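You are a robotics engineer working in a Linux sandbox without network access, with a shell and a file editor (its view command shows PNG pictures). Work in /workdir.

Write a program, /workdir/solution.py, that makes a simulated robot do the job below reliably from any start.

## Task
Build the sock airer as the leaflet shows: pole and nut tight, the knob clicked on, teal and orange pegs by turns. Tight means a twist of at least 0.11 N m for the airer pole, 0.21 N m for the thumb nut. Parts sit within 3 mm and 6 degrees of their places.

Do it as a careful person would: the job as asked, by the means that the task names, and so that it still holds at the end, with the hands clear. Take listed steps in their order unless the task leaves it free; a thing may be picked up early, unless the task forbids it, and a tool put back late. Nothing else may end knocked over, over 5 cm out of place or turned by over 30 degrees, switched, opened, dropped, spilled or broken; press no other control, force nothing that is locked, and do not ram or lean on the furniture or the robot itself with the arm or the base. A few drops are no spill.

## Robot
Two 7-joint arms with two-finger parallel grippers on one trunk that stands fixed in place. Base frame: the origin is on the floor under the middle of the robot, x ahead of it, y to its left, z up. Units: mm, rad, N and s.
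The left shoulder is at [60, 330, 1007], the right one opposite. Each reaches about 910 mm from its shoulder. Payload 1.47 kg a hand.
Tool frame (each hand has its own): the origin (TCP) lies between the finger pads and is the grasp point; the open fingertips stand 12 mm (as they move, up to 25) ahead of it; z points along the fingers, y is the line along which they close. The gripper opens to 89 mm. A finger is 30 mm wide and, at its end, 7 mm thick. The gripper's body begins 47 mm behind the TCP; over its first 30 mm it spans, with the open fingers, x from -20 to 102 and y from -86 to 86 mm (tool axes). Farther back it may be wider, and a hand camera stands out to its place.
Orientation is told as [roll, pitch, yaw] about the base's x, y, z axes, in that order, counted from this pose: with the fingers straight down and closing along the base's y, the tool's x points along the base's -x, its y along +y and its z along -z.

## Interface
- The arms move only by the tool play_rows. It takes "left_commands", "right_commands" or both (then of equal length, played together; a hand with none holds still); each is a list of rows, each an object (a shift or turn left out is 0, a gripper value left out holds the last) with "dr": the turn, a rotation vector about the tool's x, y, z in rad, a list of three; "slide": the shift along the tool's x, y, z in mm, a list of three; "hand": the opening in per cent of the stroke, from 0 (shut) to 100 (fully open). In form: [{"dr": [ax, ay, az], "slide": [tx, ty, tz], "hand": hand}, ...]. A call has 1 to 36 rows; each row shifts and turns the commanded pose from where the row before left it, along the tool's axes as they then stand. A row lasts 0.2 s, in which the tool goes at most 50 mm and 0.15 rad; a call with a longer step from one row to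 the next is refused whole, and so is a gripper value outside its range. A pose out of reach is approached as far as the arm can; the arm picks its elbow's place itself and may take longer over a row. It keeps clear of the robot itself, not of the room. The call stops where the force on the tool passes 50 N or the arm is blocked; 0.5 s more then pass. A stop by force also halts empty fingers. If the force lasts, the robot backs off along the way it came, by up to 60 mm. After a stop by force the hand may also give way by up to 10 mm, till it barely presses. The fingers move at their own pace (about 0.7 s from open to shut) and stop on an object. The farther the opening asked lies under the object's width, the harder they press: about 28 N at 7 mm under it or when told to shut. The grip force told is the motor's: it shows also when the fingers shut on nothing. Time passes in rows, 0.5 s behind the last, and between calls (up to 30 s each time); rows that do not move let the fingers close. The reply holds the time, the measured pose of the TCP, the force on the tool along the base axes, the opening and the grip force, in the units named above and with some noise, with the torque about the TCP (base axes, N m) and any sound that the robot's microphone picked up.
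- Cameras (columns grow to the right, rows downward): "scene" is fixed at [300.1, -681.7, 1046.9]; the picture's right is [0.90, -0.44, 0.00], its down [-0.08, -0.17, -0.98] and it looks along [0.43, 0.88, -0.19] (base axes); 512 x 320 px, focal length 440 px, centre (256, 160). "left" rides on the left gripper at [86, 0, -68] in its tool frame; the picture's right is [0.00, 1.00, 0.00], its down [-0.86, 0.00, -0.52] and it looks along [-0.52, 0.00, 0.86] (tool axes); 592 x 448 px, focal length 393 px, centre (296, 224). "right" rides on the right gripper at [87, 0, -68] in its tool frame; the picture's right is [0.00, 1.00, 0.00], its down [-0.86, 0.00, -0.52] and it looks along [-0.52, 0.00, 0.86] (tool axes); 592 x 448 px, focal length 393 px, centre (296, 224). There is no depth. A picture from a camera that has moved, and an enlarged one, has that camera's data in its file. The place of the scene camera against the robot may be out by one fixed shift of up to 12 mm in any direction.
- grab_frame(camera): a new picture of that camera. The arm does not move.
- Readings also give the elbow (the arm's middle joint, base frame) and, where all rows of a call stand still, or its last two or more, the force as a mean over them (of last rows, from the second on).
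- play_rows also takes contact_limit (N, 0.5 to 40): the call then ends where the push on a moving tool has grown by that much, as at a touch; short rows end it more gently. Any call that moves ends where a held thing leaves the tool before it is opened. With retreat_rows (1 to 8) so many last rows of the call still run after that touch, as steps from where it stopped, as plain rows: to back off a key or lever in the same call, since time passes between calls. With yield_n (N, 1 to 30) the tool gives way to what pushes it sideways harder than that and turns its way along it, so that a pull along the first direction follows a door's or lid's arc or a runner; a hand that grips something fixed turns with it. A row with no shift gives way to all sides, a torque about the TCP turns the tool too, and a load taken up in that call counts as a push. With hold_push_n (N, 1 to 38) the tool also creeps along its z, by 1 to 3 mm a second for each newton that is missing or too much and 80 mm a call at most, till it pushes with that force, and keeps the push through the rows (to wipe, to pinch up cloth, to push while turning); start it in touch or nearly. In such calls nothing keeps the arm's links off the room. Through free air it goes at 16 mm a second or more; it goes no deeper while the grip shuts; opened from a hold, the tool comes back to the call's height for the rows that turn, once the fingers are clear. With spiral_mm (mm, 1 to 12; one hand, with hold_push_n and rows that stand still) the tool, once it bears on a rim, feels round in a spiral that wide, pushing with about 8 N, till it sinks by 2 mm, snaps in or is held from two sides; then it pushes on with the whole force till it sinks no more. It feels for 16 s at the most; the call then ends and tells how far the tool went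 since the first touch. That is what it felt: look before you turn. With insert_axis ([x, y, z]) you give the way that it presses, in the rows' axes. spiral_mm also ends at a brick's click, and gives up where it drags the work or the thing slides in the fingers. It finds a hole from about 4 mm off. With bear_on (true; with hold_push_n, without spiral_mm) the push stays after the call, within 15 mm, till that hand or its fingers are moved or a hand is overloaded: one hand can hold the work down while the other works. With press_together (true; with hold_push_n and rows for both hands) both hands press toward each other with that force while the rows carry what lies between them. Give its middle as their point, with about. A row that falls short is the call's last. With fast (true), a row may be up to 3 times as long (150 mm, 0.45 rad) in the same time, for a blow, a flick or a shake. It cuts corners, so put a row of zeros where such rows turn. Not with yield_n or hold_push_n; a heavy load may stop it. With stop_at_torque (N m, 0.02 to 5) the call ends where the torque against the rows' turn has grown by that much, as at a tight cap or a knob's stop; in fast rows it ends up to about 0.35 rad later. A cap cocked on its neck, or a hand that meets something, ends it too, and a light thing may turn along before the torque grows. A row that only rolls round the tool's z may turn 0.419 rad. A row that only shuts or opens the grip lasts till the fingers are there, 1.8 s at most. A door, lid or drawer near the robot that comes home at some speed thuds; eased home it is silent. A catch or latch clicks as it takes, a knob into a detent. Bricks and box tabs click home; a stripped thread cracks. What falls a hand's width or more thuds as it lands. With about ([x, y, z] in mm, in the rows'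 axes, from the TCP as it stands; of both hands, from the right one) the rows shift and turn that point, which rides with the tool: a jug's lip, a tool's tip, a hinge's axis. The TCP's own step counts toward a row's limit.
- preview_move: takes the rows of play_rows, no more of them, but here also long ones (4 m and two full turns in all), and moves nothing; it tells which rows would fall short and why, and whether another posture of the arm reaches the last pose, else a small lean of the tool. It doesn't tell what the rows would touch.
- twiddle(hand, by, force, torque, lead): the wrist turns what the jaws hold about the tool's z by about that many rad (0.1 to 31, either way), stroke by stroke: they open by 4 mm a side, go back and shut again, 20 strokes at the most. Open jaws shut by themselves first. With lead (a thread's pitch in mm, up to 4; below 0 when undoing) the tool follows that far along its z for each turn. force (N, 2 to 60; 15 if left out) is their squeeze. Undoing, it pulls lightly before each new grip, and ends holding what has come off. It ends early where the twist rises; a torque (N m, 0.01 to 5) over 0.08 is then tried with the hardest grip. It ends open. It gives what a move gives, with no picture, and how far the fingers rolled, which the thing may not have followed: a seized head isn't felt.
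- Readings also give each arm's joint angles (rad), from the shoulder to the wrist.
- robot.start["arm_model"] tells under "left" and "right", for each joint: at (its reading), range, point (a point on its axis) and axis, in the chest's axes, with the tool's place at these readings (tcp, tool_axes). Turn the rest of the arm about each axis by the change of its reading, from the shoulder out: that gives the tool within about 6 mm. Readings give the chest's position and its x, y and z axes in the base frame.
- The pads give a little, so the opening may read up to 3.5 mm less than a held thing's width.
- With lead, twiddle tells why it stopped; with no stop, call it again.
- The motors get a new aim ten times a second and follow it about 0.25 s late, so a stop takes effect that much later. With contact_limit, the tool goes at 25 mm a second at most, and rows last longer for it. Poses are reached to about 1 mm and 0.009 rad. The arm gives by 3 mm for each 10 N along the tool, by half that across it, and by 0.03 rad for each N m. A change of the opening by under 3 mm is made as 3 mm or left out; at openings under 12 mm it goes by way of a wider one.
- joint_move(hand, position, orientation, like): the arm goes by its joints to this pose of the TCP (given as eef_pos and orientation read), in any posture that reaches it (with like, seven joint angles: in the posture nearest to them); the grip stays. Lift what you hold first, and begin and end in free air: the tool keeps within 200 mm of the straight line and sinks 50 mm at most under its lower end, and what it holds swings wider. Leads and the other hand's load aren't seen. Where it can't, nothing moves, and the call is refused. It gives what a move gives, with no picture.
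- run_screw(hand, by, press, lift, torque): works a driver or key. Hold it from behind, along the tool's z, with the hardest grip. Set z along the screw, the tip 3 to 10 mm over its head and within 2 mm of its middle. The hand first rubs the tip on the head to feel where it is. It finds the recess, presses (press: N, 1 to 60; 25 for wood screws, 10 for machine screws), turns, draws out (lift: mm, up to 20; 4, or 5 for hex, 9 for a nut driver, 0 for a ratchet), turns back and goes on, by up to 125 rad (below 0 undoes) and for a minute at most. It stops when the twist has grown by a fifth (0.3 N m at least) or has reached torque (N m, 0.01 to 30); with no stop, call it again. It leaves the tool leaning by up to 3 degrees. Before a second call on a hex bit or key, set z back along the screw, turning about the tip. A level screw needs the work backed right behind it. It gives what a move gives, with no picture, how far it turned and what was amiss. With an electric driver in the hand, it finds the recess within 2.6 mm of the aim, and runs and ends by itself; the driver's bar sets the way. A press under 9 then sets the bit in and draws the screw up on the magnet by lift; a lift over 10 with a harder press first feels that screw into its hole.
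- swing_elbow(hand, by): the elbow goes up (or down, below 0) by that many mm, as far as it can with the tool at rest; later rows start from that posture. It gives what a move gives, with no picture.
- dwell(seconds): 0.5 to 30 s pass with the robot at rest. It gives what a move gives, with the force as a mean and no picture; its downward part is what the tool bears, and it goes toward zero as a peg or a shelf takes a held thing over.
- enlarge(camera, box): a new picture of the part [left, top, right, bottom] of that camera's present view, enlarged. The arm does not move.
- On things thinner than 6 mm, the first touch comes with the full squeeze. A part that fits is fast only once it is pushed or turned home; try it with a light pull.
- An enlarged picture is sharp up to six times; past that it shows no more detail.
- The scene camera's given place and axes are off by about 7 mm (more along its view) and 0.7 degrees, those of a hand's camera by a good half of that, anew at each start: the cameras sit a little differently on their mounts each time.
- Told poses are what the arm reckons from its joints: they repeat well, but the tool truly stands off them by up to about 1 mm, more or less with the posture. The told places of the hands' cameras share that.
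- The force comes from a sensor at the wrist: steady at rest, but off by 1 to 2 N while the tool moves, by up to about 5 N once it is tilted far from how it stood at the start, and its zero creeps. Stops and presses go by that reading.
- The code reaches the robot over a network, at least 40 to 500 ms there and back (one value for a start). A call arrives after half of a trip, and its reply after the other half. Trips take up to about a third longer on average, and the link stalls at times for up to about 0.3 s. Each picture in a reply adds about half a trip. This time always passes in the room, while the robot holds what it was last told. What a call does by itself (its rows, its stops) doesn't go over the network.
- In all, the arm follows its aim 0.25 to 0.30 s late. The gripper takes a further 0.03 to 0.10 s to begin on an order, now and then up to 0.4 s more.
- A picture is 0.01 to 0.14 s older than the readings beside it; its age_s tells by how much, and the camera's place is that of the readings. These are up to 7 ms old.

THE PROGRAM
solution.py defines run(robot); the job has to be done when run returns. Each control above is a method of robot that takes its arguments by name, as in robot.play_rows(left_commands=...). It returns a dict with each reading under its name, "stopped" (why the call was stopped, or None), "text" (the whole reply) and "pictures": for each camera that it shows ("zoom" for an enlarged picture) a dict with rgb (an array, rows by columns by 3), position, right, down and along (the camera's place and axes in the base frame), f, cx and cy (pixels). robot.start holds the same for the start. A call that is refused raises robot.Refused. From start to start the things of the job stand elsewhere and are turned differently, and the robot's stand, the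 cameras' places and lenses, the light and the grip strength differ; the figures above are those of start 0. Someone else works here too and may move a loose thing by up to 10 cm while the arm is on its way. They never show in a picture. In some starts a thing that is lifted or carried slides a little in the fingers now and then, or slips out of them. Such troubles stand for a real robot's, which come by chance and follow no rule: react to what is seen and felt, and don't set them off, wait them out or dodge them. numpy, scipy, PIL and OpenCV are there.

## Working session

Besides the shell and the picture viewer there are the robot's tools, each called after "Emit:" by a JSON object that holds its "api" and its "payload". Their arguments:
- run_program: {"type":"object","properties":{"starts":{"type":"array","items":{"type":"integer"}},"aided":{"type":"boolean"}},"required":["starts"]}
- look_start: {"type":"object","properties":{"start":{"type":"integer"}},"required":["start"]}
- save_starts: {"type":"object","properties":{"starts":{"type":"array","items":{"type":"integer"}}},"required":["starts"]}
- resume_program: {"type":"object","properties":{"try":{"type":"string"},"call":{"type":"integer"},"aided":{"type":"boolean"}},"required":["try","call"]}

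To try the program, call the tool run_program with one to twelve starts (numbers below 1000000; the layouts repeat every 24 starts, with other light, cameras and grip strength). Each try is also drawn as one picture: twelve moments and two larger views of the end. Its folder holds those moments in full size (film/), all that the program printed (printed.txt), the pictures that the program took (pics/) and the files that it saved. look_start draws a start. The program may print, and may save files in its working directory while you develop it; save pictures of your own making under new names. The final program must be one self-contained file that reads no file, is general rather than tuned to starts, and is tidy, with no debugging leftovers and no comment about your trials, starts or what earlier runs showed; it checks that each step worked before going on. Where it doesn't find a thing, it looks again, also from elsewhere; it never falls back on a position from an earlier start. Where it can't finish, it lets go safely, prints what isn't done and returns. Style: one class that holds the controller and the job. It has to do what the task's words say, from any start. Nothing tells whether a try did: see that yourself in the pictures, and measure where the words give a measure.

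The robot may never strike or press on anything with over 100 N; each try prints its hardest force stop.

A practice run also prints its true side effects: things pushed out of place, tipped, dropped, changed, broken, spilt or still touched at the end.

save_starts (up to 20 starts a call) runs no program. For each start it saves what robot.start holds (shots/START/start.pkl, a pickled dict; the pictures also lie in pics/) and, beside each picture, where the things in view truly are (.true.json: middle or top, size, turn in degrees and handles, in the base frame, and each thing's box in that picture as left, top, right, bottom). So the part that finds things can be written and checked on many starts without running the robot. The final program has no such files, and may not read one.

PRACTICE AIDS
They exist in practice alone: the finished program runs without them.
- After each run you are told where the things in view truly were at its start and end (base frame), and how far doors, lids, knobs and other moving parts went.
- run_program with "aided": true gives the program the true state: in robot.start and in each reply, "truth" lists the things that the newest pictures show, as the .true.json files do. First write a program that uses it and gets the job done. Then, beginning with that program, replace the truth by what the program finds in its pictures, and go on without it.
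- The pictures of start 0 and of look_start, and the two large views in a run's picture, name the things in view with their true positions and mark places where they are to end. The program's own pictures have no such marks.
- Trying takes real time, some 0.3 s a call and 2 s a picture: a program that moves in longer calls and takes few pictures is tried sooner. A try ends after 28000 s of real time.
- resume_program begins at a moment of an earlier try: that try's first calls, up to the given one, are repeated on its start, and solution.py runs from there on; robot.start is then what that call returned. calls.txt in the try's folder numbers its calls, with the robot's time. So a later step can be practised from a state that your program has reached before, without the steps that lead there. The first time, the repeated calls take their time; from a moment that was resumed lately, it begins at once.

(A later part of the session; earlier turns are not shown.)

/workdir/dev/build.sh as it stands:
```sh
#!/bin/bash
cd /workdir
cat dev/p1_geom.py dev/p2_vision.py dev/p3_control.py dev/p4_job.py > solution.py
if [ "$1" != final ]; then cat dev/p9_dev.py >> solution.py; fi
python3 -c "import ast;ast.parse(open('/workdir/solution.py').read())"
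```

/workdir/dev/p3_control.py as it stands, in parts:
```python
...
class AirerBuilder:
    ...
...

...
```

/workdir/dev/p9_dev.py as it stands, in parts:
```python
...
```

```bash
cd /workdir && cat dev/p3_control.py
```

```text
# ---------------------------------------------------------------- the controller and the job

def new_thing(kind, place, axes, state="loose"):
    """state: loose, held or fitted. A held thing also has its hand, and its offset and turn in the tool's axes."""
    return SimpleNamespace(kind=kind, place=np.array(place, float), axes=axes, state=state)


def cloud_of(thing):
    return PARTS[thing.kind].shell @ thing.axes.T + thing.place


def support_of(thing):
    """Points on the block, rack or tray that a part is laid out on."""
    if thing.kind == "arm":
        return grid_around((45, 0, TENON - 1), (32, 24), 8) @ thing.axes.T + thing.place
    if thing.kind.endswith("peg"):
        return grid_around(level(thing.place, 776), 21, 7)
    return grid_around(thing.place - UP, 32, 8) if PARTS[thing.kind].rest > TABLE else np.zeros((0, 3))


class AirerBuilder:
    """Drives both arms through the leaflet's steps. A step that goes wrong raises RuntimeError and is tried anew."""

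    def __init__(self, robot):
        self.robot = robot
        self.readings = dict(robot.start)
        chest = np.array(self.readings["chest position"], float)
        self.shoulder = {hand: chest + robot.start["arm_model"][hand]["point"][1] for hand in HANDS}
        self.aim = {hand: self.pose(hand)[1] for hand in HANDS}
        self.camera = {hand: self.camera_on_tool(hand) for hand in HANDS}
        self.mount = {hand: np.zeros(6) for hand in HANDS}
        self.things, self.supports, self.overviews = [], [], []
        self.held = None

    # ------------------------------------------------------------ readings

    def call(self, control, **arguments):
        reply = getattr(self.robot, control)(**arguments)
        self.readings.update(reply)
        if self.held is not None:
            position, axes = self.pose(self.held.hand)
            self.held.place, self.held.axes = position + axes @ self.held.offset, axes @ self.held.turn
            if self.width(self.held.hand) < self.held.width - 3.0:
                lost, self.held = self.held, None
                self.things.remove(lost)
                raise RuntimeError(f"the {lost.kind} slipped out of the fingers")
        return reply

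    def pose(self, hand):
        angles = self.readings[f"{hand}_orientation"]
        return np.array(self.readings[f"{hand}_eef_pos"], float), Rotation.from_euler("xyz", angles).as_matrix() @ TOLD_ZERO

    def width(self, hand):
        return float(self.readings[f"{hand}_grip_width"])

    def radial(self, hand, point):
        return bearing(point - self.shoulder[hand])

    def spare(self, hand, position, axes):
        return spare_reach(self.shoulder[hand], position, axes)

    def find(self, kind, state):
        return [thing for thing in self.things if thing.kind == kind and thing.state == state]

    # ------------------------------------------------------------ moving

    def follow(self, hand, poses, still=0, opening=None, **options):
        """Plays rows through the poses, counted from the measured position. Tells whether it got through."""
        position = self.pose(hand)[0]
        for start in range(0, len(poses), 32):
            rows, aim = [], self.aim[hand]
            for next_position, next_axes in poses[start:start + 32]:
                slide, turn = np.round(aim.T @ (next_position - position), 1), np.round(rotvec(aim.T @ next_axes), 3)
                rows.append({"slide": slide.tolist(), "dr": turn.tolist()})
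                position, aim = position + aim @ slide, aim @ rot(turn)
            if opening is not None:
                rows[0]["hand"] = min(100.0, 100 * opening / STROKE)
            self.aim[hand] = aim
            reply = self.call("play_rows", **{f"{hand}_commands": rows + [{"slide": [0, 0, 0]}] * still}, **options)
            if np.linalg.norm(rotvec(aim.T @ self.pose(hand)[1])) > 0.016:
                self.aim[hand] = self.pose(hand)[1]
            if reply["stopped"]:
                return False
        return True

    def glide(self, hand, position, axes=None, pace=20.0, **options):
        """A straight move of pace mm a row."""
        start, aim = self.pose(hand)[0], self.aim[hand]
        turn = np.zeros(3) if axes is None else rotvec(axes @ aim.T)
        count = int(max(np.linalg.norm(position - start) / pace, np.linalg.norm(turn) / 0.08)) + 1
        shares = np.arange(1, count + 1) / count
        return self.follow(hand, [(start + s * (position - start), rot(s * turn) @ aim) for s in shares], **options)

    def shift(self, hand, step, pace=15.0, **options):
        position, axes = self.pose(hand)
        return self.glide(hand, within_reach(self.shoulder[hand], position + step, axes, 2.0), pace=pace, **options)

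    def settle(self, hand, position, axes, point=np.zeros(3), tolerance=0.6):
        """Goes to a pose in free air, and corrects until a point given in the tool's axes is over its place."""
        self.glide(hand, position, axes, still=2)
        for _ in range(3):
            reached, reached_axes = self.pose(hand)
            error = position + axes @ point - reached - reached_axes @ point
            if np.hypot(*error[:2]) < tolerance and abs(error[2]) < 0.9:
                return
            self.shift(hand, error, still=2)
        if np.linalg.norm(error) > 2.5:
            raise RuntimeError(f"the {hand} hand doesn't reach its place")

    def grip(self, hand, opening):
        self.call("play_rows", **{f"{hand}_commands": [{"hand": min(100.0, 100 * opening / STROKE)}]})

    def clouds(self, without=None):
        return [cloud_of(t) for t in self.things if t.state != "held" and t is not without] + self.supports

    def gaps(self, hand, poses, width, clouds, load=None):
        """How near the hand (with its load) comes to each cloud of points in any of the poses."""
        gaps = np.full(len(clouds), 99.0)
        if not clouds:
            return gaps
        points, owner = np.vstack(clouds), np.repeat(np.arange(len(clouds)), [len(cloud) for cloud in clouds])
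        boxes = gripper_boxes(width)
        for position, axes in poses:
            bodies = [(position, axes, boxes)]
            if load is not None:
                bodies.append((position + axes @ load.offset, axes @ load.turn, PARTS[load.kind].boxes))
            near = (points[:, 2] > min(lowest(*body) for body in bodies) - 30) & (
                np.linalg.norm(points - position + 100 * axes[:, 2], axis=1) < 300)
            if near.any():
                wrist = np.linalg.norm(points[near] - wrist_point(self.shoulder[hand], position, axes), axis=1) - 50
                np.minimum.at(gaps, owner[near], np.min([wrist] + [box_gaps(points[near], *body) for body in bodies], 0))
        return gaps

    def route(self, hand, position, axes, height):
        """Poses that lead up to the height, across and down, with the wrist's roll kept inside its range."""
        start = self.pose(hand)[0]
        (heading, lean), (last_heading, last_lean) = heading_and_lean(self.aim[hand]), heading_and_lean(axes)
        veer = wrap(self.radial(hand, position) - self.radial(hand, start))
        roll = self.readings[f"{hand}_joint angles"][6]
        turn = veer + wrap(last_heading - self.radial(hand, position)) - roll
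        turn += wrap(last_heading - heading - turn)
        corners = [np.r_[start, heading, lean], np.r_[level(start, height), heading, lean],
                   np.r_[level(position, height), heading + turn, last_lean], np.r_[position, heading + turn, last_lean]]
        pace = 35.0 if self.held is None else 25.0
        poses = []
        for a, b in zip(corners, corners[1:]):
            count = max(np.linalg.norm((b - a)[:3]) / pace, (abs(b[3] - a[3]) + np.linalg.norm((b - a)[4:])) / 0.11)
            if count > 0.02:
                for share in np.interp(np.arange(1, int(count) + 3), [0, 1, int(count) + 1, int(count) + 2],
                                       np.array([0, 0.5, int(count) + 0.5, int(count) + 1]) / (int(count) + 1)):
                    x = a + share * (b - a)
                    tool = yawed(x[3]) @ rot(x[4:]) @ FINGERS_DOWN
                    poses.append((within_reach(self.shoulder[hand], x[:3], tool, 2.0), tool))
        return poses

    def travel(self, hand, position, axes, opening=None):
        """Takes the hand to a pose over the lowest route that clears everything; the other hand makes room first."""
        other = HANDS[1 - HANDS.index(hand)]
        if self.held is None or self.held.hand != other:
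            self.park(other)
        self.cross(hand, position, axes, opening)

    def cross(self, hand, position, axes, opening=None):
        position = within_reach(self.shoulder[hand], position, axes, 2.0)
        load = self.held if self.held is not None and self.held.hand == hand else None
        width, clouds = max(self.width(hand), opening or 0.0), self.clouds()
        ends = self.gaps(hand, [self.pose(hand), (position, axes)], width, clouds, load)
        best = None
        for height in max(self.pose(hand)[0][2], position[2]) + np.arange(0, 330, 30):
            poses = self.route(hand, position, axes, height)
            lack = np.max(np.minimum(ends - 3, 25) - self.gaps(hand, poses, width, clouds, load), initial=0.0)
            if best is None or lack < best[0] - 1:
                best = lack, poses
            if lack <= 0:
                break
        if not self.follow(hand, best[1], still=2, opening=opening):
            raise RuntimeError(f"the {hand} hand was stopped on its way")

    def parking(self, hand):
        side = np.sign(self.shoulder[hand][1])
        return np.array([400.0, 500.0 * side, 1060.0]), attitude(0.4 * side, 0.3)

    def park(self, hand):
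        if np.linalg.norm(self.pose(hand)[0] - self.parking(hand)[0]) > 40:
            self.cross(hand, *self.parking(hand))

    def unwind(self, hand):
        """Brings the arm into its plain posture, with the camera on the far side of the hand."""
        position, axes = self.parking(hand)
        self.call("joint_move", hand=hand, position=position.tolist(), like=[0.0, 0.0, 0.0, 1.5, 0.0, 1.0, 0.0],
                  orientation=Rotation.from_matrix(axes @ TOLD_ZERO).as_euler("xyz").tolist())
        self.aim[hand] = axes

    # ------------------------------------------------------------ looking

    def camera_on_tool(self, hand):
        view, (position, axes) = make_view(self.robot.start["pictures"][hand], np.zeros(6)), self.pose(hand)
        return SimpleNamespace(position=axes.T @ (view.position - position), axes=axes.T @ view.axes, focal=view.focal,
                               centre=view.centre, size=np.array(view.image.shape[1::-1], float))

    def look(self, hand, centre=None, radius=None):
        """A picture from the hand's camera, enlarged to what lies within radius of centre where these are given."""
        if centre is None:
            return make_view(self.call("grab_frame", camera=hand)["pictures"][hand], self.mount[hand])
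        told, mount, (position, axes) = self.camera[hand], self.mount[hand], self.pose(hand)
        camera = SimpleNamespace(position=position + axes @ (told.position + told.axes @ mount[:3]),
                                 axes=axes @ told.axes @ rot(mount[3:]), focal=told.focal, centre=told.centre)
        half = told.size / 2 * np.clip(2 * radius / abs(pixel_size(camera, centre)) / told.size[1], 1 / 6, 1)
        middle = np.clip(project(camera, centre), half, told.size - half)
        box = [int(round(value)) for value in np.r_[middle - half, middle + half]]
        return make_view(self.call("enlarge", camera=hand, box=box)["pictures"]["zoom"], mount)

    def measure(self, hand, thing, focus, radius, search, spread, frame=UPRIGHT, pivot=None):
        """Looks closely at a thing's point focus, and fits the thing's pose to that picture."""
        view = self.look(hand, thing.place + thing.axes @ focus, radius)
        bodies = [(*self.pose(hand), gripper_boxes(self.width(hand))[:9])]
        bodies += [(t.place, t.axes, PARTS[t.kind].boxes) for t in self.things
                   if t is not thing and apart(t.place, thing.place) < 200]

        def hidden(points):
            mask = np.any([screened(view.position, points + 0.3 * UP, *body) for body in bodies], axis=0)
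            return mask | (points[:, 2] < 777) if thing.kind.endswith("peg") and thing.state == "loose" else mask

        found = fit(view, thing.kind, thing.place, thing.axes, search, spread, frame, pivot, hidden)
        found.view = view
        return found

    def sight(self, hand, thing, search=8.0, focus=None, radius=None):
        """Corrects the place of a thing that stands upright. Tells whether it was seen."""
        part = PARTS[thing.kind]
        if focus is None:
            focus = np.array([48.0, 0, ARM_HEIGHT]) if thing.kind == "arm" else 0.7 * part.height * UP
            radius = search + (62.0 if thing.kind == "arm" else part.radius + 0.15 * part.height + 3)
        turn = {"arm": 0.08, "hub": 0.5}.get(thing.kind, 0.0)
        found = self.measure(hand, thing, focus, radius, [search, search, 0, 0, 0, turn], [20, 20, 0, 0, 0, 2 * turn],
                             pivot=thing.place + thing.axes @ focus)
        if found.support >= 0.5:
            thing.place, thing.axes = found.place, found.axes
        return found.support >= 0.5

    def sight_held(self):
        """Measures how the held thing lies in the fingers; it may have slid or swung between the pads."""
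        thing, part = self.held, PARTS[self.held.kind]
        position, axes = self.pose(thing.hand)
        focus, radius = {"arm": ([12.0, 0, 20], 32.0), "pole": (160.0 * UP, 24.0)}.get(
            thing.kind, (0.7 * part.height * UP, part.radius + 0.15 * part.height + 3))
        for slack in (1.0, 3.0):
            found = self.measure(thing.hand, thing, np.array(focus), radius + 5 * (slack - 1),
                                 slack * np.array([4, 0, 4, 0, 0.1, 0]), slack * np.array([3, 1, 3, 0.01, 0.05, 0]),
                                 axes, position + (tip_ahead(part.width) - 6) * axes[:, 2])
            if found.support >= 0.5:
                thing.place, thing.axes = found.place, found.axes
                thing.offset, thing.turn = axes.T @ (found.place - position), axes.T @ found.axes
                return True
        return False

    def survey(self):
        """Finds all loose parts, from further viewpoints too while any is missing."""
        viewpoints = [("left", (620, 130, 1150), -0.3, LOOK_DOWN), ("left", (640, 380, 1160), 0.0, LOOK_DOWN),
                      ("right", (650, -50, 1160), 0.2, 0.6), ("right", (690, -170, 1090), 0.3, 0.9)]
        further = [("right", (660, -200, 1120), 0.0, LOOK_DOWN), ("right", (560, -40, 1100), 0.5, 0.8),
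                   ("left", (700, 480, 1090), 0.1, LOOK_DOWN), ("left", (700, 220, 1140), -0.2, 0.8)]
        self.overviews, hits = [], []
        for count, (hand, eye, heading, lean) in enumerate(viewpoints + further, 1):
            axes = attitude(heading, lean)
            self.travel(hand, eye - axes @ self.camera[hand].position, axes, STROKE)
            self.overviews.append(self.look(hand))
            hits += [(kind, *hit) for kind, part in PARTS.items() if self.wanted(kind)
                     for hit in spot(self.overviews[-1], kind, level((690, 130), part.rest), (260, 540))]
            if count >= len(viewpoints) and self.take_stock(hits):
                return

    def wanted(self, kind):
        return PARTS[kind].count - len(self.find(kind, "fitted")) - len(self.find(kind, "held"))

    def take_stock(self, hits):
        """Replaces the loose things by the best supported hits that don't overlap. Tells whether all are there."""
        self.things = [thing for thing in self.things if thing.state != "loose"]
        weighed = []
        for kind, score, place, yaw in hits:
            agreeing = sum(hit[1] for hit in hits if hit[0] == kind and apart(hit[2], place) < 12) - score
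            weighed.append((score + 0.15 * agreeing, new_thing(kind, place, yawed(yaw))))
        for weight, thing in sorted(weighed, key=lambda pair: -pair[0]):
            middle = thing.place + thing.axes @ PARTS[thing.kind].paint.mean(0)
            taken = any(np.min(np.linalg.norm(cloud_of(other) - middle, axis=1)) < 16 for other in self.things)
            if weight > 0.62 and not taken and len(self.find(thing.kind, "loose")) < self.wanted(thing.kind):
                self.things.append(thing)
                support = support_of(thing)
                if len(support) and all(np.linalg.norm(old.mean(0) - support.mean(0)) > 10 for old in self.supports):
                    self.supports.append(support)
        return all(len(self.find(kind, "loose")) == self.wanted(kind) for kind in PARTS)

    def loose(self, kind):
        if not self.find(kind, "loose"):
            self.survey()
        if not self.find(kind, "loose"):
            raise RuntimeError(f"no loose {kind} is to be seen")
        return self.find(kind, "loose")

    def calibrate(self, hand):
        """Finds how the hand's camera truly sits, from views of the hub from several sides."""
        hub = self.loose("hub")[0]
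        top, radial = hub.place + HUB_HEIGHT * UP, self.radial(hand, hub.place)
        self.mount[hand] = np.zeros(6)
        sightings = []
        for distance, roll, lean, aside in ((190, 0, 0.7, 0), (110, 0, 0.5, 0), (110, 1.5, 0.5, 0), (110, -1.5, 0.5, 0),
                                            (85, -0.3, 0.35, 0.4)):
            axes = attitude(radial + roll, lean, radial + aside)
            position = top - distance * axes[:, 2]
            while self.gaps(hand, [(position, axes)], STROKE, self.clouds()).min() < 25:
                position = position - 10 * axes[:, 2]
            self.travel(hand, position, axes, STROKE)
            self.call("dwell", seconds=0.6)
            view = self.look(hand, top, 52.0)
            hits = spot(view, "hub", hub.place, 30, 1.5, 0.3)
            if hits:
                found = fit(view, "hub", hits[0][1], yawed(hits[0][2]), [2, 2, 16, 0, 0, 0], [9, 9, 30, 0.02, 0.02, 0.2],
                            np.c_[view.axes[:, 0], np.cross(unit(view.position - top), view.axes[:, 0]),
                                  unit(view.position - top)], hits[0][1] + HUB_HEIGHT * UP)
                sightings += [(view, found)] if found.support > 0.7 else []
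        mount, misfit = fit_mount(sightings, TABLE) if len(sightings) >= 4 else (None, np.inf)
        if misfit > 0.5:
            raise RuntimeError(f"the {hand} camera's views of the hub don't agree")
        self.mount[hand] = mount
```

```bash
cd /workdir && cat dev/p4_job.py; cat dev/p9_dev.py; cat dev/opts.py; cat dev/lg.sh
```

```text
    # ------------------------------------------------------------ taking and placing

    def awkwardness(self, hand, position, axes, width, clouds, rise):
        """The cost of bringing the hand straight down to a pose from rise above it; infinite where it can't be done."""
        spare = min(self.spare(hand, position, axes), self.spare(hand, position + rise * UP, axes))
        roll = abs(wrap(heading_and_lean(axes)[0] - self.radial(hand, position)))
        if spare < 3 or roll > 2.95:
            return np.inf
        gaps = self.gaps(hand, [(position + lift * UP, axes) for lift in (0, 25, 55, 100)], width, clouds)
        return np.sum((np.maximum(14 - gaps, 0) / 4) ** 2) + 50 * np.sum(np.maximum(3 - gaps, 0)) + (
            max(45 - spare, 0) / 20) ** 2 + (roll / 0.8) ** 2

    def pick_pose(self, hand, thing, lean):
        """The least awkward pose in which to take a thing, as (cost, position, axes)."""
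        part, (offset, turn) = PARTS[thing.kind], grasp(thing.kind, lean)
        if thing.kind == "arm":
            pivot = level((offset[0], 0), part.bite + 5)
            rolls = [rot([roll, 0, 0]) for roll in np.arange(-0.25, 0.26, 0.05)]
            options = [(100 * np.sum(rotvec(roll) ** 2), thing.place + thing.axes @ (pivot + roll @ (offset - pivot)),
                        thing.axes @ roll @ turn) for roll in rolls]
        else:
            headings = self.radial(hand, thing.place) + np.arange(-1.5, 1.51, 0.15)
            options = [(0.0, thing.place + yawed(h) @ offset, yawed(h) @ turn) for h in headings]
        clouds = [cloud for cloud in self.clouds(thing) if cloud[:, 2].max() > thing.place[2] + part.bite]
        return min(((cost + self.awkwardness(hand, position, axes, part.width + part.play, clouds, 25), position, axes)
                    for cost, position, axes in options), key=lambda option: option[0])

    def put_pose(self, hand, kind, offset, turn, goal, yaws=None, rise=30.0):
        """The least awkward way to set down a part that the tool holds at offset and turn, as (cost, part's yaw)."""
        if yaws is None:
            yaws = self.radial(hand, goal) - heading_and_lean(turn)[0] + np.arange(-1.5, 1.51, 0.15)
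        clouds = [cloud for cloud in self.clouds() if apart(cloud.mean(0), goal) > 3 or kind == "arm"]
        return min((self.awkwardness(hand, goal + yawed(yaw) @ offset, yawed(yaw) @ turn, PARTS[kind].width + 8, clouds, rise),
                    yaw) for yaw in yaws)

    def plan(self, things, goal, yaws=None, rise=30.0, hands=HANDS):
        """Chooses one of the things, a hand and a lean, such that it can be both taken and set down at goal."""
        kind = things[0].kind
        plans = [(np.inf,)]
        for rank, lean in enumerate(PARTS[kind].leans):
            for hand in hands:
                put = 1.5 * rank + self.put_pose(hand, kind, *grasp(kind, lean), goal, yaws, rise)[0]
                if put < min(plan[0] for plan in plans):
                    plans += [(put + self.pick_pose(hand, thing, lean)[0], hand, thing, lean) for thing in things]
        best = min(plans, key=lambda plan: plan[0])
        if best[0] == np.inf:
            raise RuntimeError(f"the {kind} is out of reach")
        return best[1:]

    def take(self, hand, thing, lean):
        """Looks at the thing from close by, grips it and lifts it clear."""
        part = PARTS[thing.kind]
        _, position, axes = self.pick_pose(hand, thing, lean)
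        expected = thing.place
        self.travel(hand, position + 75 * UP, axes, STROKE)
        if not self.sight(hand, thing) or apart(thing.place, expected) > 9:
            raise RuntimeError(f"the {thing.kind} isn't where it was")
        _, position, axes = self.pick_pose(hand, thing, lean)
        self.grip(hand, part.width + part.play)
        clear = min(part.height - part.bite + 8, 25.0)
        self.settle(hand, position + clear * UP, axes, tolerance=0.8)
        self.shift(hand, (position[2] - self.pose(hand)[0][2]) * UP, 3.0, contact_limit=5.0)
        if self.pose(hand)[0][2] > position[2] + 2.5:
            self.shift(hand, 40 * UP)
            raise RuntimeError(f"the fingers met something at the {thing.kind}")
        self.grip(hand, 0.0)
        if not part.width - 4 < self.width(hand) < part.width + 2:
            self.let_go(hand, part.width + part.play)
            raise RuntimeError(f"the fingers missed the {thing.kind}")
        position, axes = self.pose(hand)
        thing.offset, thing.turn = axes.T @ (thing.place - position), axes.T @ thing.axes
        if thing.kind == "arm":
            offset, turn = grasp("arm", 0.0)
            thing.offset, thing.turn = -turn.T @ offset, turn.T
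        thing.state, thing.hand, thing.width, self.held = "held", hand, self.width(hand), thing
        self.shift(hand, {"foot": 12, "teal peg": 45, "orange peg": 45}.get(thing.kind, 28) * UP, 6.0)

    def let_go(self, hand, opening, state="loose", rise=45.0):
        if self.held is not None:
            self.held.state, self.held = state, None
        self.grip(hand, opening)
        self.shift(hand, rise * UP, 8.0)

    def carrying_pose(self, place, yaw):
        """The tool's pose that has the held thing upright at that place and yaw."""
        axes = yawed(yaw) @ self.held.turn.T
        return place - axes @ self.held.offset, axes

    def held_yaw(self):
        return bearing((rot(swing(self.held.axes[:, 2], UP)) @ self.held.axes)[:, 0])

    def lower(self, height, pace=1.5, limit=6.0):
        """Lowers the held thing straight down to the height, or until it touches. Tells how far above it is."""
        self.shift(self.held.hand, (height - 2.0 - self.held.place[2]) * UP, pace, contact_limit=limit)
        return self.held.place[2] - height

    def insert(self, goal, yaw, entry, slack=1.5):
        """Lines the held thing up over goal and lowers it from the height entry, feeling round where it catches."""
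        thing, hand = self.held, self.held.hand
        self.glide(hand, *self.carrying_pose(level(goal, max(entry + 4, thing.place[2])), yaw))
        self.settle(hand, *self.carrying_pose(level(goal, entry + 3), yaw), thing.offset)
        nudges = [size * toward(angle + size) for size in (0.9, 1.8) for angle in np.arange(0, 6, np.pi / 3)]
        while self.lower(goal[2]) > slack:
            if not nudges:
                raise RuntimeError(f"the {thing.kind} doesn't go home")
            self.shift(hand, 2 * UP)
            self.shift(hand, level(goal + nudges.pop(0) - thing.place, 0))

    def hover(self, goal, entry, back, yaws=None):
        """Brings the held thing over and a little behind goal, where the camera sees both, and measures its grip."""
        thing, hand = self.held, self.held.hand
        turn = thing.turn.T
        cost, yaw = self.put_pose(hand, thing.kind, -turn @ thing.offset, turn, goal, yaws, entry - goal[2] + 5)
        if cost == np.inf:
            raise RuntimeError(f"the place of the {thing.kind} is out of reach")
        position, axes = self.carrying_pose(level(goal, entry + (20 if thing.kind == "arm" else 10)), yaw)
        self.travel(hand, position - back * toward(heading_and_lean(axes)[0]), axes)
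        self.call("dwell", seconds=0.6)
        if not self.sight_held():
            raise RuntimeError(f"the {thing.kind} can't be made out in the fingers")
        return yaw

    def sight_airer(self, hand, kind, thing=None):
        """Measures the fitted part that the next one goes on or into, and moves the whole airer along with it."""
        thing = thing or self.find(kind, "fitted")[0]
        before = thing.place
        focus, radius = {"foot": (28 * UP, 20.0), "pole": (176 * UP, 18.0), "hub": (HUB_HEIGHT * UP, 36.0),
                         "nut": (14 * UP, 22.0), "arm": (np.array([ARM_LENGTH - 8, 0, ARM_HEIGHT]), 30.0)}[kind]
        if not self.sight(hand, thing, 6.0, focus, radius):
            raise RuntimeError(f"the airer's {kind} isn't where it was")
        if kind != "arm":
            for other in self.things:
                if other.state == "fitted" and other is not thing:
                    other.place = other.place + thing.place - before
        return thing

    def site(self, kind):
        return level(self.find("foot", "fitted")[0].place, SEAT[kind])

    def set_down(self, place, state="loose"):
        thing, hand = self.held, self.held.hand
        turn = thing.turn.T
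        yaw = self.put_pose(hand, thing.kind, -turn @ thing.offset, turn, place)[1]
        self.travel(hand, *self.carrying_pose(place + 12 * UP, yaw))
        self.lower(place[2] - 2)
        self.let_go(hand, PARTS[thing.kind].width + PARTS[thing.kind].play, state)
        thing.place, thing.axes = level(thing.place, place[2]), yawed(yaw)

    # ------------------------------------------------------------ the leaflet's steps

    def get_ready(self):
        for hand in HANDS:
            self.unwind(hand)
        self.survey()
        for hand in reversed(HANDS):
            if not self.mount[hand].any():
                self.calibrate(hand)
        self.survey()

    def on_table(self, place, radius):
        """The share of a ring round place where the overviews show bare table."""
        ring = spots(radius, 0, 24) + place
        return np.max([sample(colour_map(view, "table"), project(view, ring)) for view in self.overviews], axis=0).mean()

    def choose_site(self):
        """A place for the foot that both hands reach well, with room for the airer's arms."""
        foot = self.loose("foot")[0]
        small = [thing for thing in self.things if thing.kind in ("hub", "nut", "knob")]
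        fixed = np.vstack([cloud_of(t) for t in self.things if t is not foot and all(t is not s for s in small)] + self.supports)

        def cost(site):
            room = np.min(np.linalg.norm((fixed - site)[:, :2], axis=1))
            left, right = (apart(site, self.shoulder[hand]) for hand in HANDS)
            return (max(140 - room, 0) / 25) ** 2 + 100 * (room < 88) + 3 * len(self.in_the_way(site)) + (
                max(left - 570, 0) / 25) ** 2 + (max(right - 760, 0) / 30) ** 2 + (
                max(590 - site[0], 0) / 10) ** 2 + apart(site, foot.place) / 200

        return min(grid_around((620, 190, TABLE), (50, 110), 10), key=cost)

    def in_the_way(self, site):
        room = {"hub": 130, "nut": 185, "knob": 185}
        return [t for t in self.things if t.state == "loose" and apart(t.place, site) < room.get(t.kind, 0)]

    def place_foot(self):
        """Moves the foot to the site, having first moved aside the small parts that lie there."""
        site = self.choose_site()
        for thing in self.in_the_way(site):
            others = np.vstack(self.clouds(thing))
            spot_ = min((p for p in grid_around((610, 0, TABLE), (80, 140), 10) if apart(p, site) > 200),
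                        key=lambda p: 8 * max(75 - np.min(np.linalg.norm((others - p)[:, :2], axis=1)), 0) + apart(p, thing.place))
            self.take(*self.plan([thing], spot_))
            self.set_down(spot_)
        self.take(*self.plan(self.loose("foot"), site))
        self.set_down(site, "fitted")

    def fit_pole(self):
        if not self.find("pole", "fitted"):
            stud = TABLE + PARTS["foot"].height
            self.take(*self.plan(self.loose("pole"), self.site("pole")))
            hand = self.held.hand
            yaw = self.hover(self.site("pole"), stud, 70.0)
            self.sight_airer(hand, "foot")
            self.insert(self.site("pole") + 4 * UP, yaw, stud, 2.5)
            self.let_go(hand, 36.0, "fitted", 75.0)
        self.screw(self.find("pole", "fitted")[0], 0.16, POLE_TIP - 14)

    def screw(self, thing, torque, height):
        """Grips a part that has been set on its thread from above, and turns it until it holds the torque."""
        hand, part = "left", PARTS[thing.kind]
        heading = self.radial(hand, thing.place)
        self.travel(hand, level(thing.place, POLE_TIP + 50) - 30 * toward(heading), attitude(heading), part.width + 30)
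        self.call("dwell", seconds=0.6)
        top = self.sight_airer(hand, thing.kind)
        self.settle(hand, level(top.place, POLE_TIP + 36), attitude(heading))
        if not self.shift(hand, (height - self.pose(hand)[0][2]) * UP, 4.0, contact_limit=5.0):
            raise RuntimeError(f"the fingers met something at the {thing.kind}")
        for _ in range(4):
            reply = self.call("twiddle", hand=hand, by=25.0, force=60.0, torque=torque, lead=1.25)
            self.aim[hand] = self.pose(hand)[1]
            if reply["stopped"]:
                break
        else:
            raise RuntimeError(f"the {thing.kind} doesn't come tight")
        self.let_go(hand, part.width + 20, rise=50.0)
        thing.place = self.site(thing.kind)

    def thread_on(self, kind, goal=None):
        """Slips a part with a bore over the pole."""
        yaws = None
        if kind == "hub":
            yaws = self.radial("left", self.site(kind)) + np.pi / 6 + np.arange(6) * np.pi / 3
        goal = self.site(kind) if goal is None else goal
        self.take(*self.plan(self.loose(kind), goal, rise=POLE_TIP - goal[2] + 8))
        thing, hand = self.held, self.held.hand
        yaw = self.hover(goal, POLE_TIP, PARTS[kind].radius + 20, yaws)
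        self.insert(level(self.sight_airer(hand, "pole").place, goal[2]), yaw, POLE_TIP)
        self.let_go(hand, thing.width + 10, "fitted", POLE_TIP - goal[2] + 10)
        thing.place, thing.axes = level(self.site(kind), goal[2]), yawed(yaw)

    def fit_arm(self):
        hub = self.find("hub", "fitted")[0]
        taken = [bearing(arm.axes[:, 0]) for arm in self.find("arm", "fitted")]
        sockets = [yaw for yaw in bearing(hub.axes[:, 0]) + np.arange(6) * np.pi / 3
                   if all(abs(wrap(yaw - other)) > 0.5 for other in taken)]
        rack = np.mean([arm.place for arm in self.loose("arm")], axis=0)
        yaw = max(sockets, key=lambda yaw: abs(wrap(yaw - bearing(rack - hub.place))))
        nearest = min(self.loose("arm"), key=lambda arm: apart(arm.place, hub.place))
        self.take("left", nearest, 0.0)
        thing, top = self.held, SEAT["hub"] + HUB_HEIGHT
        self.hover(self.site("arm") + SOCKET_RADIUS * toward(yaw), top, 40.0, [yaw])
        before = bearing(hub.axes[:, 0])
        self.sight_airer("left", "hub")
        turned = wrap(bearing(hub.axes[:, 0]) - before)
        for arm in self.find("arm", "fitted"):
            arm.axes = yawed(turned) @ arm.axes
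            arm.place = self.site("arm") + SOCKET_RADIUS * arm.axes[:, 0]
        yaw += turned
        goal = self.site("arm") + SOCKET_RADIUS * toward(yaw)
        self.insert(goal, yaw, top)
        self.let_go("left", 20.0, "fitted", 50.0)
        thing.place, thing.axes = goal, yawed(yaw)

    def steps(self):
        return ([("find the parts", self.get_ready), ("place the foot", self.place_foot), ("screw on the pole", self.fit_pole),
                 ("fit the bush", lambda: self.thread_on("bush")), ("fit the hub", lambda: self.thread_on("hub"))]
                + [(f"fit arm {k + 1}", self.fit_arm) for k in range(6)]
                + [("fit the disc", lambda: self.thread_on("disc"))])


def run(robot):
    AirerBuilder(robot).build()


# ======== DEV ONLY
import pickle, glob, time, traceback, os
from PIL import Image
np.set_printoptions(precision=2, suppress=True, linewidth=170)
exec(open('/workdir/dev/opts.py').read())
LOG = open('log.txt', 'w')
def log(*a): print(*a, file=LOG, flush=True)
_fit, _fit_mount = fit, fit_mount
DEV = None
def fit(view, kind, place, axes, *a, **k):
    f = _fit(view, kind, place, axes, *a, **k)
    log(f'   FIT #{DEV.n} {kind} sup={f.support:.2f} at {f.place} d={f.place-place} turn={rotvec(f.axes@axes.T)*1000} z={f.axes[:2,2]*1000}')
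    im = np.clip(255*(np.clip(view.image,0,255)/255)**.8, 0, 255).astype(np.uint8).copy()
    if hasattr(f, 'outline'):
        for p, c in zip(project(view, f.outline[:, :3]@f.axes.T+f.place), f.edges.clear):
            if np.abs(p).max() < 5000: cv2.circle(im, (int(p[0]*16-8), int(p[1]*16-8)), 20, (0,255,0) if c else (255,0,255), -1, cv2.LINE_AA, 4)
    cv2.putText(im, f'#{DEV.n} {kind} {f.support:.2f}', (5, 20), 0, .7, (255, 255, 0), 2)
    Image.fromarray(im).save(f'fit_{DEV.n:04d}_{kind.split()[-1]}.jpg', quality=85)
    return f
def fit_mount(*a):
    r = _fit_mount(*a); log('   MOUNT', r[0][:3], r[0][3:]*1000, r[1]); return r
class Dev(AirerBuilder):
    def call(self, control, **k):
        self.n += 1; t0 = time.time()
        try:
            return super().call(control, **k)
        finally:
            o = self.readings
            h = k.get('hand') or ('left' if 'left_commands' in k else 'right' if 'right_commands' in k else None)
            if h:
                rows = k.get(h+'_commands', [])
                extra = [l for l in o['text'].split('\n') if not l.startswith(('time_s', 'left_', 'right_', 'chest', 'left joints', 'right joints', 'truth'))]
                opt = {a: b for a, b in k.items() if a in ('contact_limit', 'hold_push_n', 'spiral_mm', 'by', 'torque')}
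                log(f"#{self.n} t={o['time_s']} r{time.time()-t0:.1f} {control[:5]}{len(rows)} {h[0]} p={o[h+'_eef_pos']} F={o[h+'_contact_force']} T={o[h+'_torque']} w={o[h+'_grip_width']} q7={o[h+'_joint angles'][6]}",
                    f"held={self.held.place}" if self.held is not None else '', opt or '', ' '.join(extra)[:260])
    def take_stock(self, hits):
        r = super().take_stock(hits)
        log('   STOCK', r, [(t.kind, *t.place[:2].round().astype(int).tolist()) for t in self.things if t.state == 'loose'])
        return r
    def take(self, hand, thing, lean):
        log('   TAKE', hand, thing.kind, thing.place, lean); super().take(hand, thing, lean)
    def checkpoint(self, i):
        self.call('dwell', seconds=.5)
        state = {k: v for k, v in self.__dict__.items() if k not in ('robot', 'readings', 'overviews')}
        state['overviews'] = []
        pickle.dump((i, state), open(f"ck_{self.readings['time_s']:.1f}_{self.readings['left_eef_pos'][0]:.1f}_{self.readings['right_eef_pos'][1]:.1f}.pkl", 'wb'))
        print(f'CHECK step {i} call {self.n} t={self.readings["time_s"]}'); log(f'CHECK step {i} call {self.n}')
    def mark(self, name):
        log('STEP', name)
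def run(robot):
    global DEV
    s = robot.start; first = 0
    if s['time_s'] > 0:
        def off(f):
            t, x, y = map(float, os.path.basename(f)[3:-4].split('_'))
            return abs(t-s['time_s'])*.2+abs(x-s['left_eef_pos'][0])+abs(y-s['right_eef_pos'][1])-1e-4*int(f.split('/')[-2][:3])
        f = min(glob.glob('/workdir/runs/*/ck_*.pkl'), key=off); print(f, off(f))
        DEV = Dev.__new__(Dev); first, state = pickle.load(open(f, 'rb'))
        DEV.__dict__.update(state); DEV.robot = robot; DEV.readings = dict(s)
    else:
        DEV = Dev(robot); DEV.n = 0
    t0 = time.time()
    try:
        for i, (name, step) in enumerate(DEV.steps()):
            if i < first: continue
            if i >= STOP: break
            log('STEP', name)
            DEV.attempt(name, step) if RETRY else step()
            DEV.checkpoint(i+1)
        if AFTER: exec(AFTER, {**globals(), 'd': DEV})
    except Exception:
        log(traceback.format_exc()); print(traceback.format_exc()[-700:])
    print('real', round(time.time()-t0), 'cpu', round(time.process_time()))
STOP=6;RETRY=False;AFTER=''
#!/bin/bash
# usage: lg.sh run [from-pattern] : compact log
sed -n "/${2:-.}/,\$p" /workdir/runs/$1*/log.txt | sed -E 's/ T=\[[^]]*\]//; s/ q7=[-0-9.]*//; s/: the force on the tool changed.*//; s/ t=[0-9.]+ r[0-9.]+//; s/\{.contact_limit.: ([0-9.]+)\}/L\1/; s/stopped in row/stop/; s/ \((left|right) hand\)//; s/  +/ /g' | cut -c1-${W:-200}
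```

```bash
cd /workdir && ls runs && W=330 dev/lg.sh 016 | tail -25; cat runs/016*/calls.txt | tail -12
```

```text
003_start4
004_start4
005_start4
006_start4
007_start4
008_start4
009_start4
010_start0
010_start11
010_start15
010_start2
010_start6
010_start9
011_start4
012_start4
013_start4
014_start4
015_start4
016_start4
#87 play_4 r p=[597.2, 206.6, 930.5] F=[-0.2, 0.0, -1.0] w=10.0 held=[600.55 210.04 780.55] 
#88 play_3 r p=[596.6, 206.1, 925.8] F=[-0.2, 0.0, -0.9] w=10.0 held=[599.95 209.54 775.85] 
#89 play_11 r p=[596.6, 206.6, 911.3] F=[-0.4, 0.1, 1.5] w=10.0 held=[599.95 210.04 761.35] L6.0 
#90 play_1 r p=[596.4, 206.3, 910.1] F=[-0.3, -0.1, 0.2] w=36.0 
#91 play_10 r p=[596.3, 206.4, 985.4] F=[-0.4, 0.0, 0.1] w=36.0 
#92 play_28 r p=[400.5, -500.9, 1058.8] F=[-0.2, 0.1, 0.1] w=36.0 
#93 play_16 l p=[572.4, 219.0, 991.1] F=[0.1, -0.8, 0.1] w=40.4 
 FIT #95 pole sup=0.87 at [600.22 209.41 761.35] d=[ 0.28 -0.63 0. ] turn=[0. 0. 0.] z=[-1.7 0.44]
#96 play_4 l p=[600.0, 209.1, 979.5] F=[0.1, -0.1, -0.4] w=40.4 
#97 play_13 l p=[600.8, 209.5, 930.2] F=[0.3, 0.1, 0.1] w=40.4 L5.0 
#98 twidd0 l p=[599.7, 209.3, 926.8] F=[0.2, -0.5, -0.3] w=16.0 {'by': 25.0, 'torque': 0.16} fingers rolled: 18.326 strokes: 7
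#99 twidd0 l p=[600.0, 209.2, 926.1] F=[0.2, -0.3, -0.3] w=17.2 {'by': 25.0, 'torque': 0.16} fingers rolled: 12.741 strokes: 5
#100 twidd0 l p=[599.9, 210.1, 925.6] F=[0.0, 0.0, 0.1] w=16.0 {'by': 25.0, 'torque': 0.16} fingers rolled: 15.708 strokes: 6
#101 twidd0 l p=[599.6, 209.6, 925.4] F=[-0.1, 0.0, 0.0] w=16.0 {'by': 25.0, 'torque': 0.16} fingers rolled: 13.09 strokes: 5
Traceback (most recent call last):
 File "solution.py", line 1204, in run
 DEV.attempt(name, step) if RETRY else step()
 ~~~~^^
 File "solution.py", line 1068, in fit_pole
 self.screw(self.find("pole", "fitted")[0], 0.16, POLE_TIP - 14)
 ~~~~~~~~~~^^^^^^^^^^^^^^^^^^^^^^^^^^^^^^^^^^^^^^^^^^^^^^^^^^^^^
 File "solution.py", line 1086, in screw
 raise RuntimeError(f"the {thing.kind} doesn't come tight")
RuntimeError: the pole doesn't come tight

90 217.9 s play_rows
91 220.7 s play_rows
92 227.2 s play_rows
93 231.2 s play_rows
94 232.5 s dwell
95 232.7 s enlarge
96 234.5 s play_rows
97 237.8 s play_rows
98 304.7 s twiddle
99 364.7 s twiddle
100 436.6 s twiddle
101 495.6 s twiddle
```

View /workdir/start0/pics/000_scene.png

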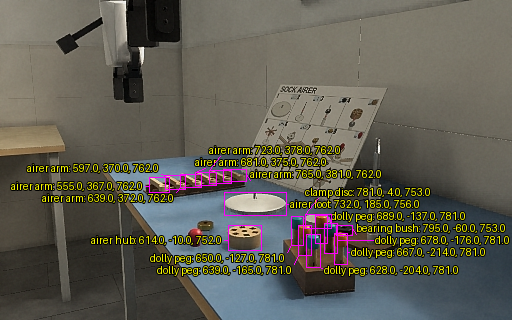

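```bash
cd /workdir && cat > dev/exp.py <<'EOF'
h='left'
d.readings.update(d.robot.start); d.aim[h]=d.pose(h)[1]
def rows(rs, **k): return d.call('play_rows', left_commands=rs, **k)
def q7(): return d.readings['left_joint angles'][6]
def roll(a, step=0.41):
    n=int(abs(a)/step)+1
    return [{'dr':[0,0,round(a/n,3)]} for _ in range(n)]
Z=[{'slide':[0,0,0]}]
for k in range(5):
    rows([{'hand':25}]+roll(q7()-2.7)+Z*2)
    rows([{'hand':0}]); rows(Z*3)
    r=rows([dict(x, slide=[0,0,0.1 if i%4 else 0]) for i,x in enumerate(roll(q7()+2.7))], stop_at_torque=0.08)
    rows(Z*3)
    if r['stopped']: break
rows([{'hand':25}]+roll(q7()-1.0)+Z*2)
rows([{'hand':0}]); rows(Z*3)
for k in range(10):
    rows(roll(0.04)+Z*3)
rows([{'hand':40}]); rows(Z*3)
EOF
echo "STOP=0;RETRY=False;AFTER=open('/workdir/dev/exp.py').read()" > dev/opts.py
sed -i 's/if AFTER: exec(AFTER, {\*\*globals(), .d.: DEV})/if AFTER: exec(AFTER, {**globals(), "d": DEV})/' dev/p9_dev.py; dev/build.sh
```

```text
(no output)
```

Emit:
{"api": "resume_program", "payload": {"try": "016_start4", "call": 97}}

```text
start 4: the program ran to its end; ended at 309 s after 35 calls; force stops 0; side effects: none; picture: runs/017_start4/film.png
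truly, at the start (base frame, mm): airer foot middle [714.0, 235.0, 756.0], turned -98.0 degrees; bearing bush middle [824.0, -127.0, 753.0], turned -96.0 degrees; airer hub middle [660.0, 46.0, 752.0], turned -112.0 degrees; airer arm middle [574.0, 493.0, 762.0], turned -95.0 degrees; dolly peg middle [644.0, -147.0, 781.0], turned -58.0 degrees; airer arm middle [616.0, 489.0, 762.0], turned -95.0 degrees; dolly peg middle [665.0, -181.0, 781.0], turned -58.0 degrees; airer arm middle [657.0, 485.0, 762.0], turned -95.0 degrees; dolly peg middle [686.0, -215.0, 781.0], turned -58.0 degrees; airer arm middle [699.0, 481.0, 762.0], turned -95.0 degrees; dolly peg middle [678.0, -126.0, 781.0], turned -58.0 degrees; airer arm middle [741.0, 478.0, 762.0], turned -95.0 degrees; dolly peg middle [699.0, -160.0, 781.0], turned -58.0 degrees; airer arm middle [783.0, 474.0, 762.0], turned -95.0 degrees; dolly peg middle [720.0, -194.0, 781.0], turned -58.0 degrees; clamp disc middle [831.0, -62.0, 753.0], turned -96.0 degrees
truly, at the end (base frame, mm): airer foot middle [600.0, 210.0, 756.0], turned -102.0 degrees; bearing bush middle [824.0, -127.0, 753.0], turned -96.0 degrees; airer hub middle [660.0, 46.0, 752.0], turned -112.0 degrees; airer arm middle [574.0, 493.0, 762.0], turned -95.0 degrees; dolly peg middle [644.0, -147.0, 781.0], turned -58.0 degrees; airer arm middle [616.0, 489.0, 762.0], turned -95.0 degrees; airer arm middle [657.0, 485.0, 762.0], turned -95.0 degrees; airer arm middle [699.0, 481.0, 762.0], turned -95.0 degrees; airer arm middle [741.0, 478.0, 762.0], turned -95.0 degrees; airer arm middle [783.0, 474.0, 762.0], turned -95.0 degrees; clamp disc middle [831.0, -62.0, 753.0], turned -96.0 degrees; airer pole middle [600.0, 210.0, 851.0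], turned -47.0 degrees; thumb nut middle [549.0, 30.0, 747.0], turned -112.0 degrees; top knob middle [585.0, -67.0, 755.0], turned -101.0 degrees; arm rest middle [680.0, 499.0, 752.0], turned -95.0 degrees; leaflet middle [982.0, 268.0, 873.0], turned -106.0 degrees
/workdir/runs/012_start4/ck_182.8_599.9_-500.0.pkl 12.4988
real 58 cpu 0
```

```bash
cd /workdir && cut -c1-260 runs/017*/log.txt
```

```text
#75 t=241.0 r1.7 play_10 l p=[600.4, 209.4, 930.1] F=[-0.3, -0.2, -0.3] T=[0.03, -0.03, -0.01] w=22.4 q7=2.52   
#76 t=242.4 r1.1 play_1 l p=[600.1, 209.2, 930.0] F=[-0.9, -1.6, -0.1] T=[-0.02, 0.0, -0.02] w=10.0 q7=2.519   
#77 t=243.7 r1.2 play_3 l p=[600.1, 209.2, 930.0] F=[-0.8, -1.8, -0.3] T=[-0.04, 0.03, -0.03] w=10.0 q7=2.519   
#78 t=248.7 r5.0 play_13 l p=[600.3, 209.3, 929.3] F=[-1.9, -1.8, 0.0] T=[-0.02, 0.03, -0.03] w=10.0 q7=-2.433   
#79 t=250.1 r1.4 play_3 l p=[600.3, 209.4, 929.3] F=[-1.6, -1.8, -0.1] T=[-0.03, 0.04, -0.02] w=10.0 q7=-2.433   
#80 t=254.3 r2.4 play_16 l p=[600.3, 210.2, 929.5] F=[0.3, 0.1, -0.3] T=[-0.03, 0.05, -0.01] w=22.0 q7=2.45   
#81 t=255.4 r0.8 play_1 l p=[599.8, 209.4, 929.4] F=[-1.5, -1.8, -0.3] T=[-0.07, 0.07, -0.02] w=10.0 q7=2.449   
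#82 t=256.8 r1.1 play_3 l p=[599.8, 209.4, 929.4] F=[-1.3, -1.7, -0.4] T=[-0.11, 0.11, -0.01] w=10.0 q7=2.449   
#83 t=260.6 r3.7 play_13 l p=[599.9, 209.3, 928.6] F=[-2.8, -1.9, 0.2] T=[0.01, 0.0, 0.0] w=10.0 q7=-2.442   
#84 t=262.0 r1.2 play_3 l p=[600.0, 209.3, 928.6] F=[-2.6, -1.9, 0.3] T=[0.0, 0.04, 0.0] w=10.0 q7=-2.442   
#85 t=266.1 r2.5 play_16 l p=[601.0, 209.7, 928.6] F=[0.1, -0.2, -0.2] T=[0.02, 0.02, -0.01] w=22.0 q7=2.447   
#86 t=267.3 r0.8 play_1 l p=[601.1, 208.9, 928.6] F=[-1.8, -2.0, -0.1] T=[-0.04, 0.04, -0.01] w=9.6 q7=2.445   
#87 t=268.7 r1.1 play_3 l p=[601.1, 208.9, 928.6] F=[-1.6, -2.1, -0.2] T=[-0.06, 0.07, -0.01] w=9.6 q7=2.445   
#88 t=273.0 r4.5 play_13 l p=[600.4, 209.8, 927.5] F=[-0.2, -0.7, 0.1] T=[0.03, 0.04, 0.0] w=9.6 q7=-2.435   
#89 t=274.4 r1.3 play_3 l p=[600.4, 209.8, 927.5] F=[0.1, -0.5, -0.2] T=[0.04, 0.02, -0.03] w=9.6 q7=-2.435   
#90 t=278.6 r2.3 play_16 l p=[600.6, 209.8, 927.5] F=[-0.1, -0.2, -0.3] T=[0.03, -0.01, -0.01] w=22.0 q7=2.438   
#91 t=279.7 r0.9 play_1 l p=[600.2, 209.3, 927.4] F=[-1.3, -1.7, -0.3] T=[-0.05, 0.06, -0.02] w=10.0 q7=2.436   
#92 t=281.1 r1.0 play_3 l p=[600.2, 209.3, 927.4] F=[-1.4, -2.2, -0.3] T=[-0.06, 0.09, -0.02] w=10.0 q7=2.436   
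#93 t=284.2 r3.2 play_13 l p=[600.1, 209.6, 927.0] F=[-1.0, -2.0, 0.1] T=[0.03, 0.01, -0.1] w=10.0 q7=-0.616   stopped in row 9 (left hand): the torque grew by the amount asked; the commanded pose is now the measured one
#94 t=285.6 r1.3 play_3 l p=[600.1, 209.4, 927.0] F=[-1.1, -0.7, 0.0] T=[0.01, 0.03, -0.05] w=10.0 q7=-0.614   
#95 t=288.1 r1.6 play_7 l p=[600.1, 209.4, 927.2] F=[0.1, -0.2, -0.2] T=[0.02, 0.02, -0.02] w=22.0 q7=0.929   
#96 t=289.3 r0.8 play_1 l p=[600.0, 209.5, 927.3] F=[-0.9, 0.4, -0.4] T=[0.02, 0.03, 0.0] w=10.0 q7=0.929   
#97 t=290.7 r1.1 play_3 l p=[600.0, 209.5, 927.3] F=[-0.8, 0.5, -0.2] T=[0.04, 0.05, 0.0] w=10.0 q7=0.929   
#98 t=292.2 r1.4 play_4 l p=[599.9, 209.5, 927.3] F=[-0.1, 0.0, -0.2] T=[0.01, 0.05, 0.08] w=10.0 q7=0.894   
#99 t=293.8 r1.6 play_4 l p=[599.9, 209.6, 927.3] F=[0.1, -0.3, -0.1] T=[0.04, 0.03, 0.08] w=10.0 q7=0.852   
#100 t=295.4 r1.4 play_4 l p=[599.9, 209.6, 927.3] F=[0.1, -0.2, -0.1] T=[0.05, 0.0, 0.07] w=10.0 q7=0.822   
#101 t=296.9 r1.3 play_4 l p=[599.8, 209.5, 927.3] F=[0.0, -0.3, -0.2] T=[0.04, 0.05, 0.02] w=10.0 q7=0.778   
#102 t=298.5 r1.3 play_4 l p=[599.8, 209.6, 927.3] F=[0.1, -0.3, -0.1] T=[0.06, 0.0, 0.04] w=10.0 q7=0.745   
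#103 t=300.0 r1.3 play_4 l p=[599.8, 209.6, 927.3] F=[0.1, -0.5, -0.3] T=[0.04, 0.05, 0.03] w=10.0 q7=0.709   
#104 t=301.6 r1.5 play_4 l p=[599.9, 209.7, 927.3] F=[0.3, -0.5, -0.1] T=[0.07, 0.01, 0.03] w=10.0 q7=0.667   
#105 t=303.2 r1.5 play_4 l p=[599.8, 209.6, 927.3] F=[0.1, -0.3, -0.3] T=[0.04, 0.03, 0.05] w=10.0 q7=0.632   
#106 t=304.8 r1.5 play_4 l p=[599.9, 209.6, 927.3] F=[0.2, -0.3, -0.2] T=[0.07, 0.01, 0.04] w=9.6 q7=0.597   
#107 t=306.3 r1.5 play_4 l p=[599.9, 209.6, 927.3] F=[-0.1, -0.3, -0.2] T=[0.04, -0.01, 0.07] w=9.6 q7=0.557   
#108 t=307.5 r0.9 play_1 l p=[599.9, 209.6, 927.3] F=[-0.2, -0.3, -0.1] T=[0.04, -0.03, -0.01] w=35.2 q7=0.557   
#109 t=308.9 r0.7 play_3 l p=[599.9, 209.6, 927.3] F=[-0.2, -0.2, 0.1] T=[0.03, -0.02, -0.01] w=35.2 q7=0.557   
```

```bash
cd /workdir && cat > dev/exp.py <<'EOF'
h='left'
d.readings.update(d.robot.start); d.aim[h]=d.pose(h)[1]
def rows(rs, **k): return d.call('play_rows', left_commands=rs, **k)
def q7(): return d.readings['left_joint angles'][6]
def roll(a, step=0.41):
    n=int(abs(a)/step)+1
    return [{'dr':[0,0,round(a/n,3)]} for _ in range(n)]
Z=[{'slide':[0,0,0]}]
def truth(full=False):
    r=d.call('grab_frame', camera='scene')
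    t=r['truth']
    if full: log(t)
    log('  TRUTH', [ {k:v for k,v in x.items() if k not in ('box','size')} for x in (t if isinstance(t,list) else sum(t.values(),[])) if 'pole' in str(x) or 'foot' in str(x)], d.readings['left_gripper_force'])
truth(True)
rows([{'hand':25}]+roll(q7()-0)+Z*2)
for tq,by in ((0.05,5),(0.08,1),(0.10,1),(0.12,1),(0.13,1),(0.14,1),(0.16,1),(0.25,1)):
    d.call('twiddle', hand=h, by=by, force=60, torque=tq, lead=1.25)
    truth()
EOF
dev/build.sh
```

```text
(no output)
```

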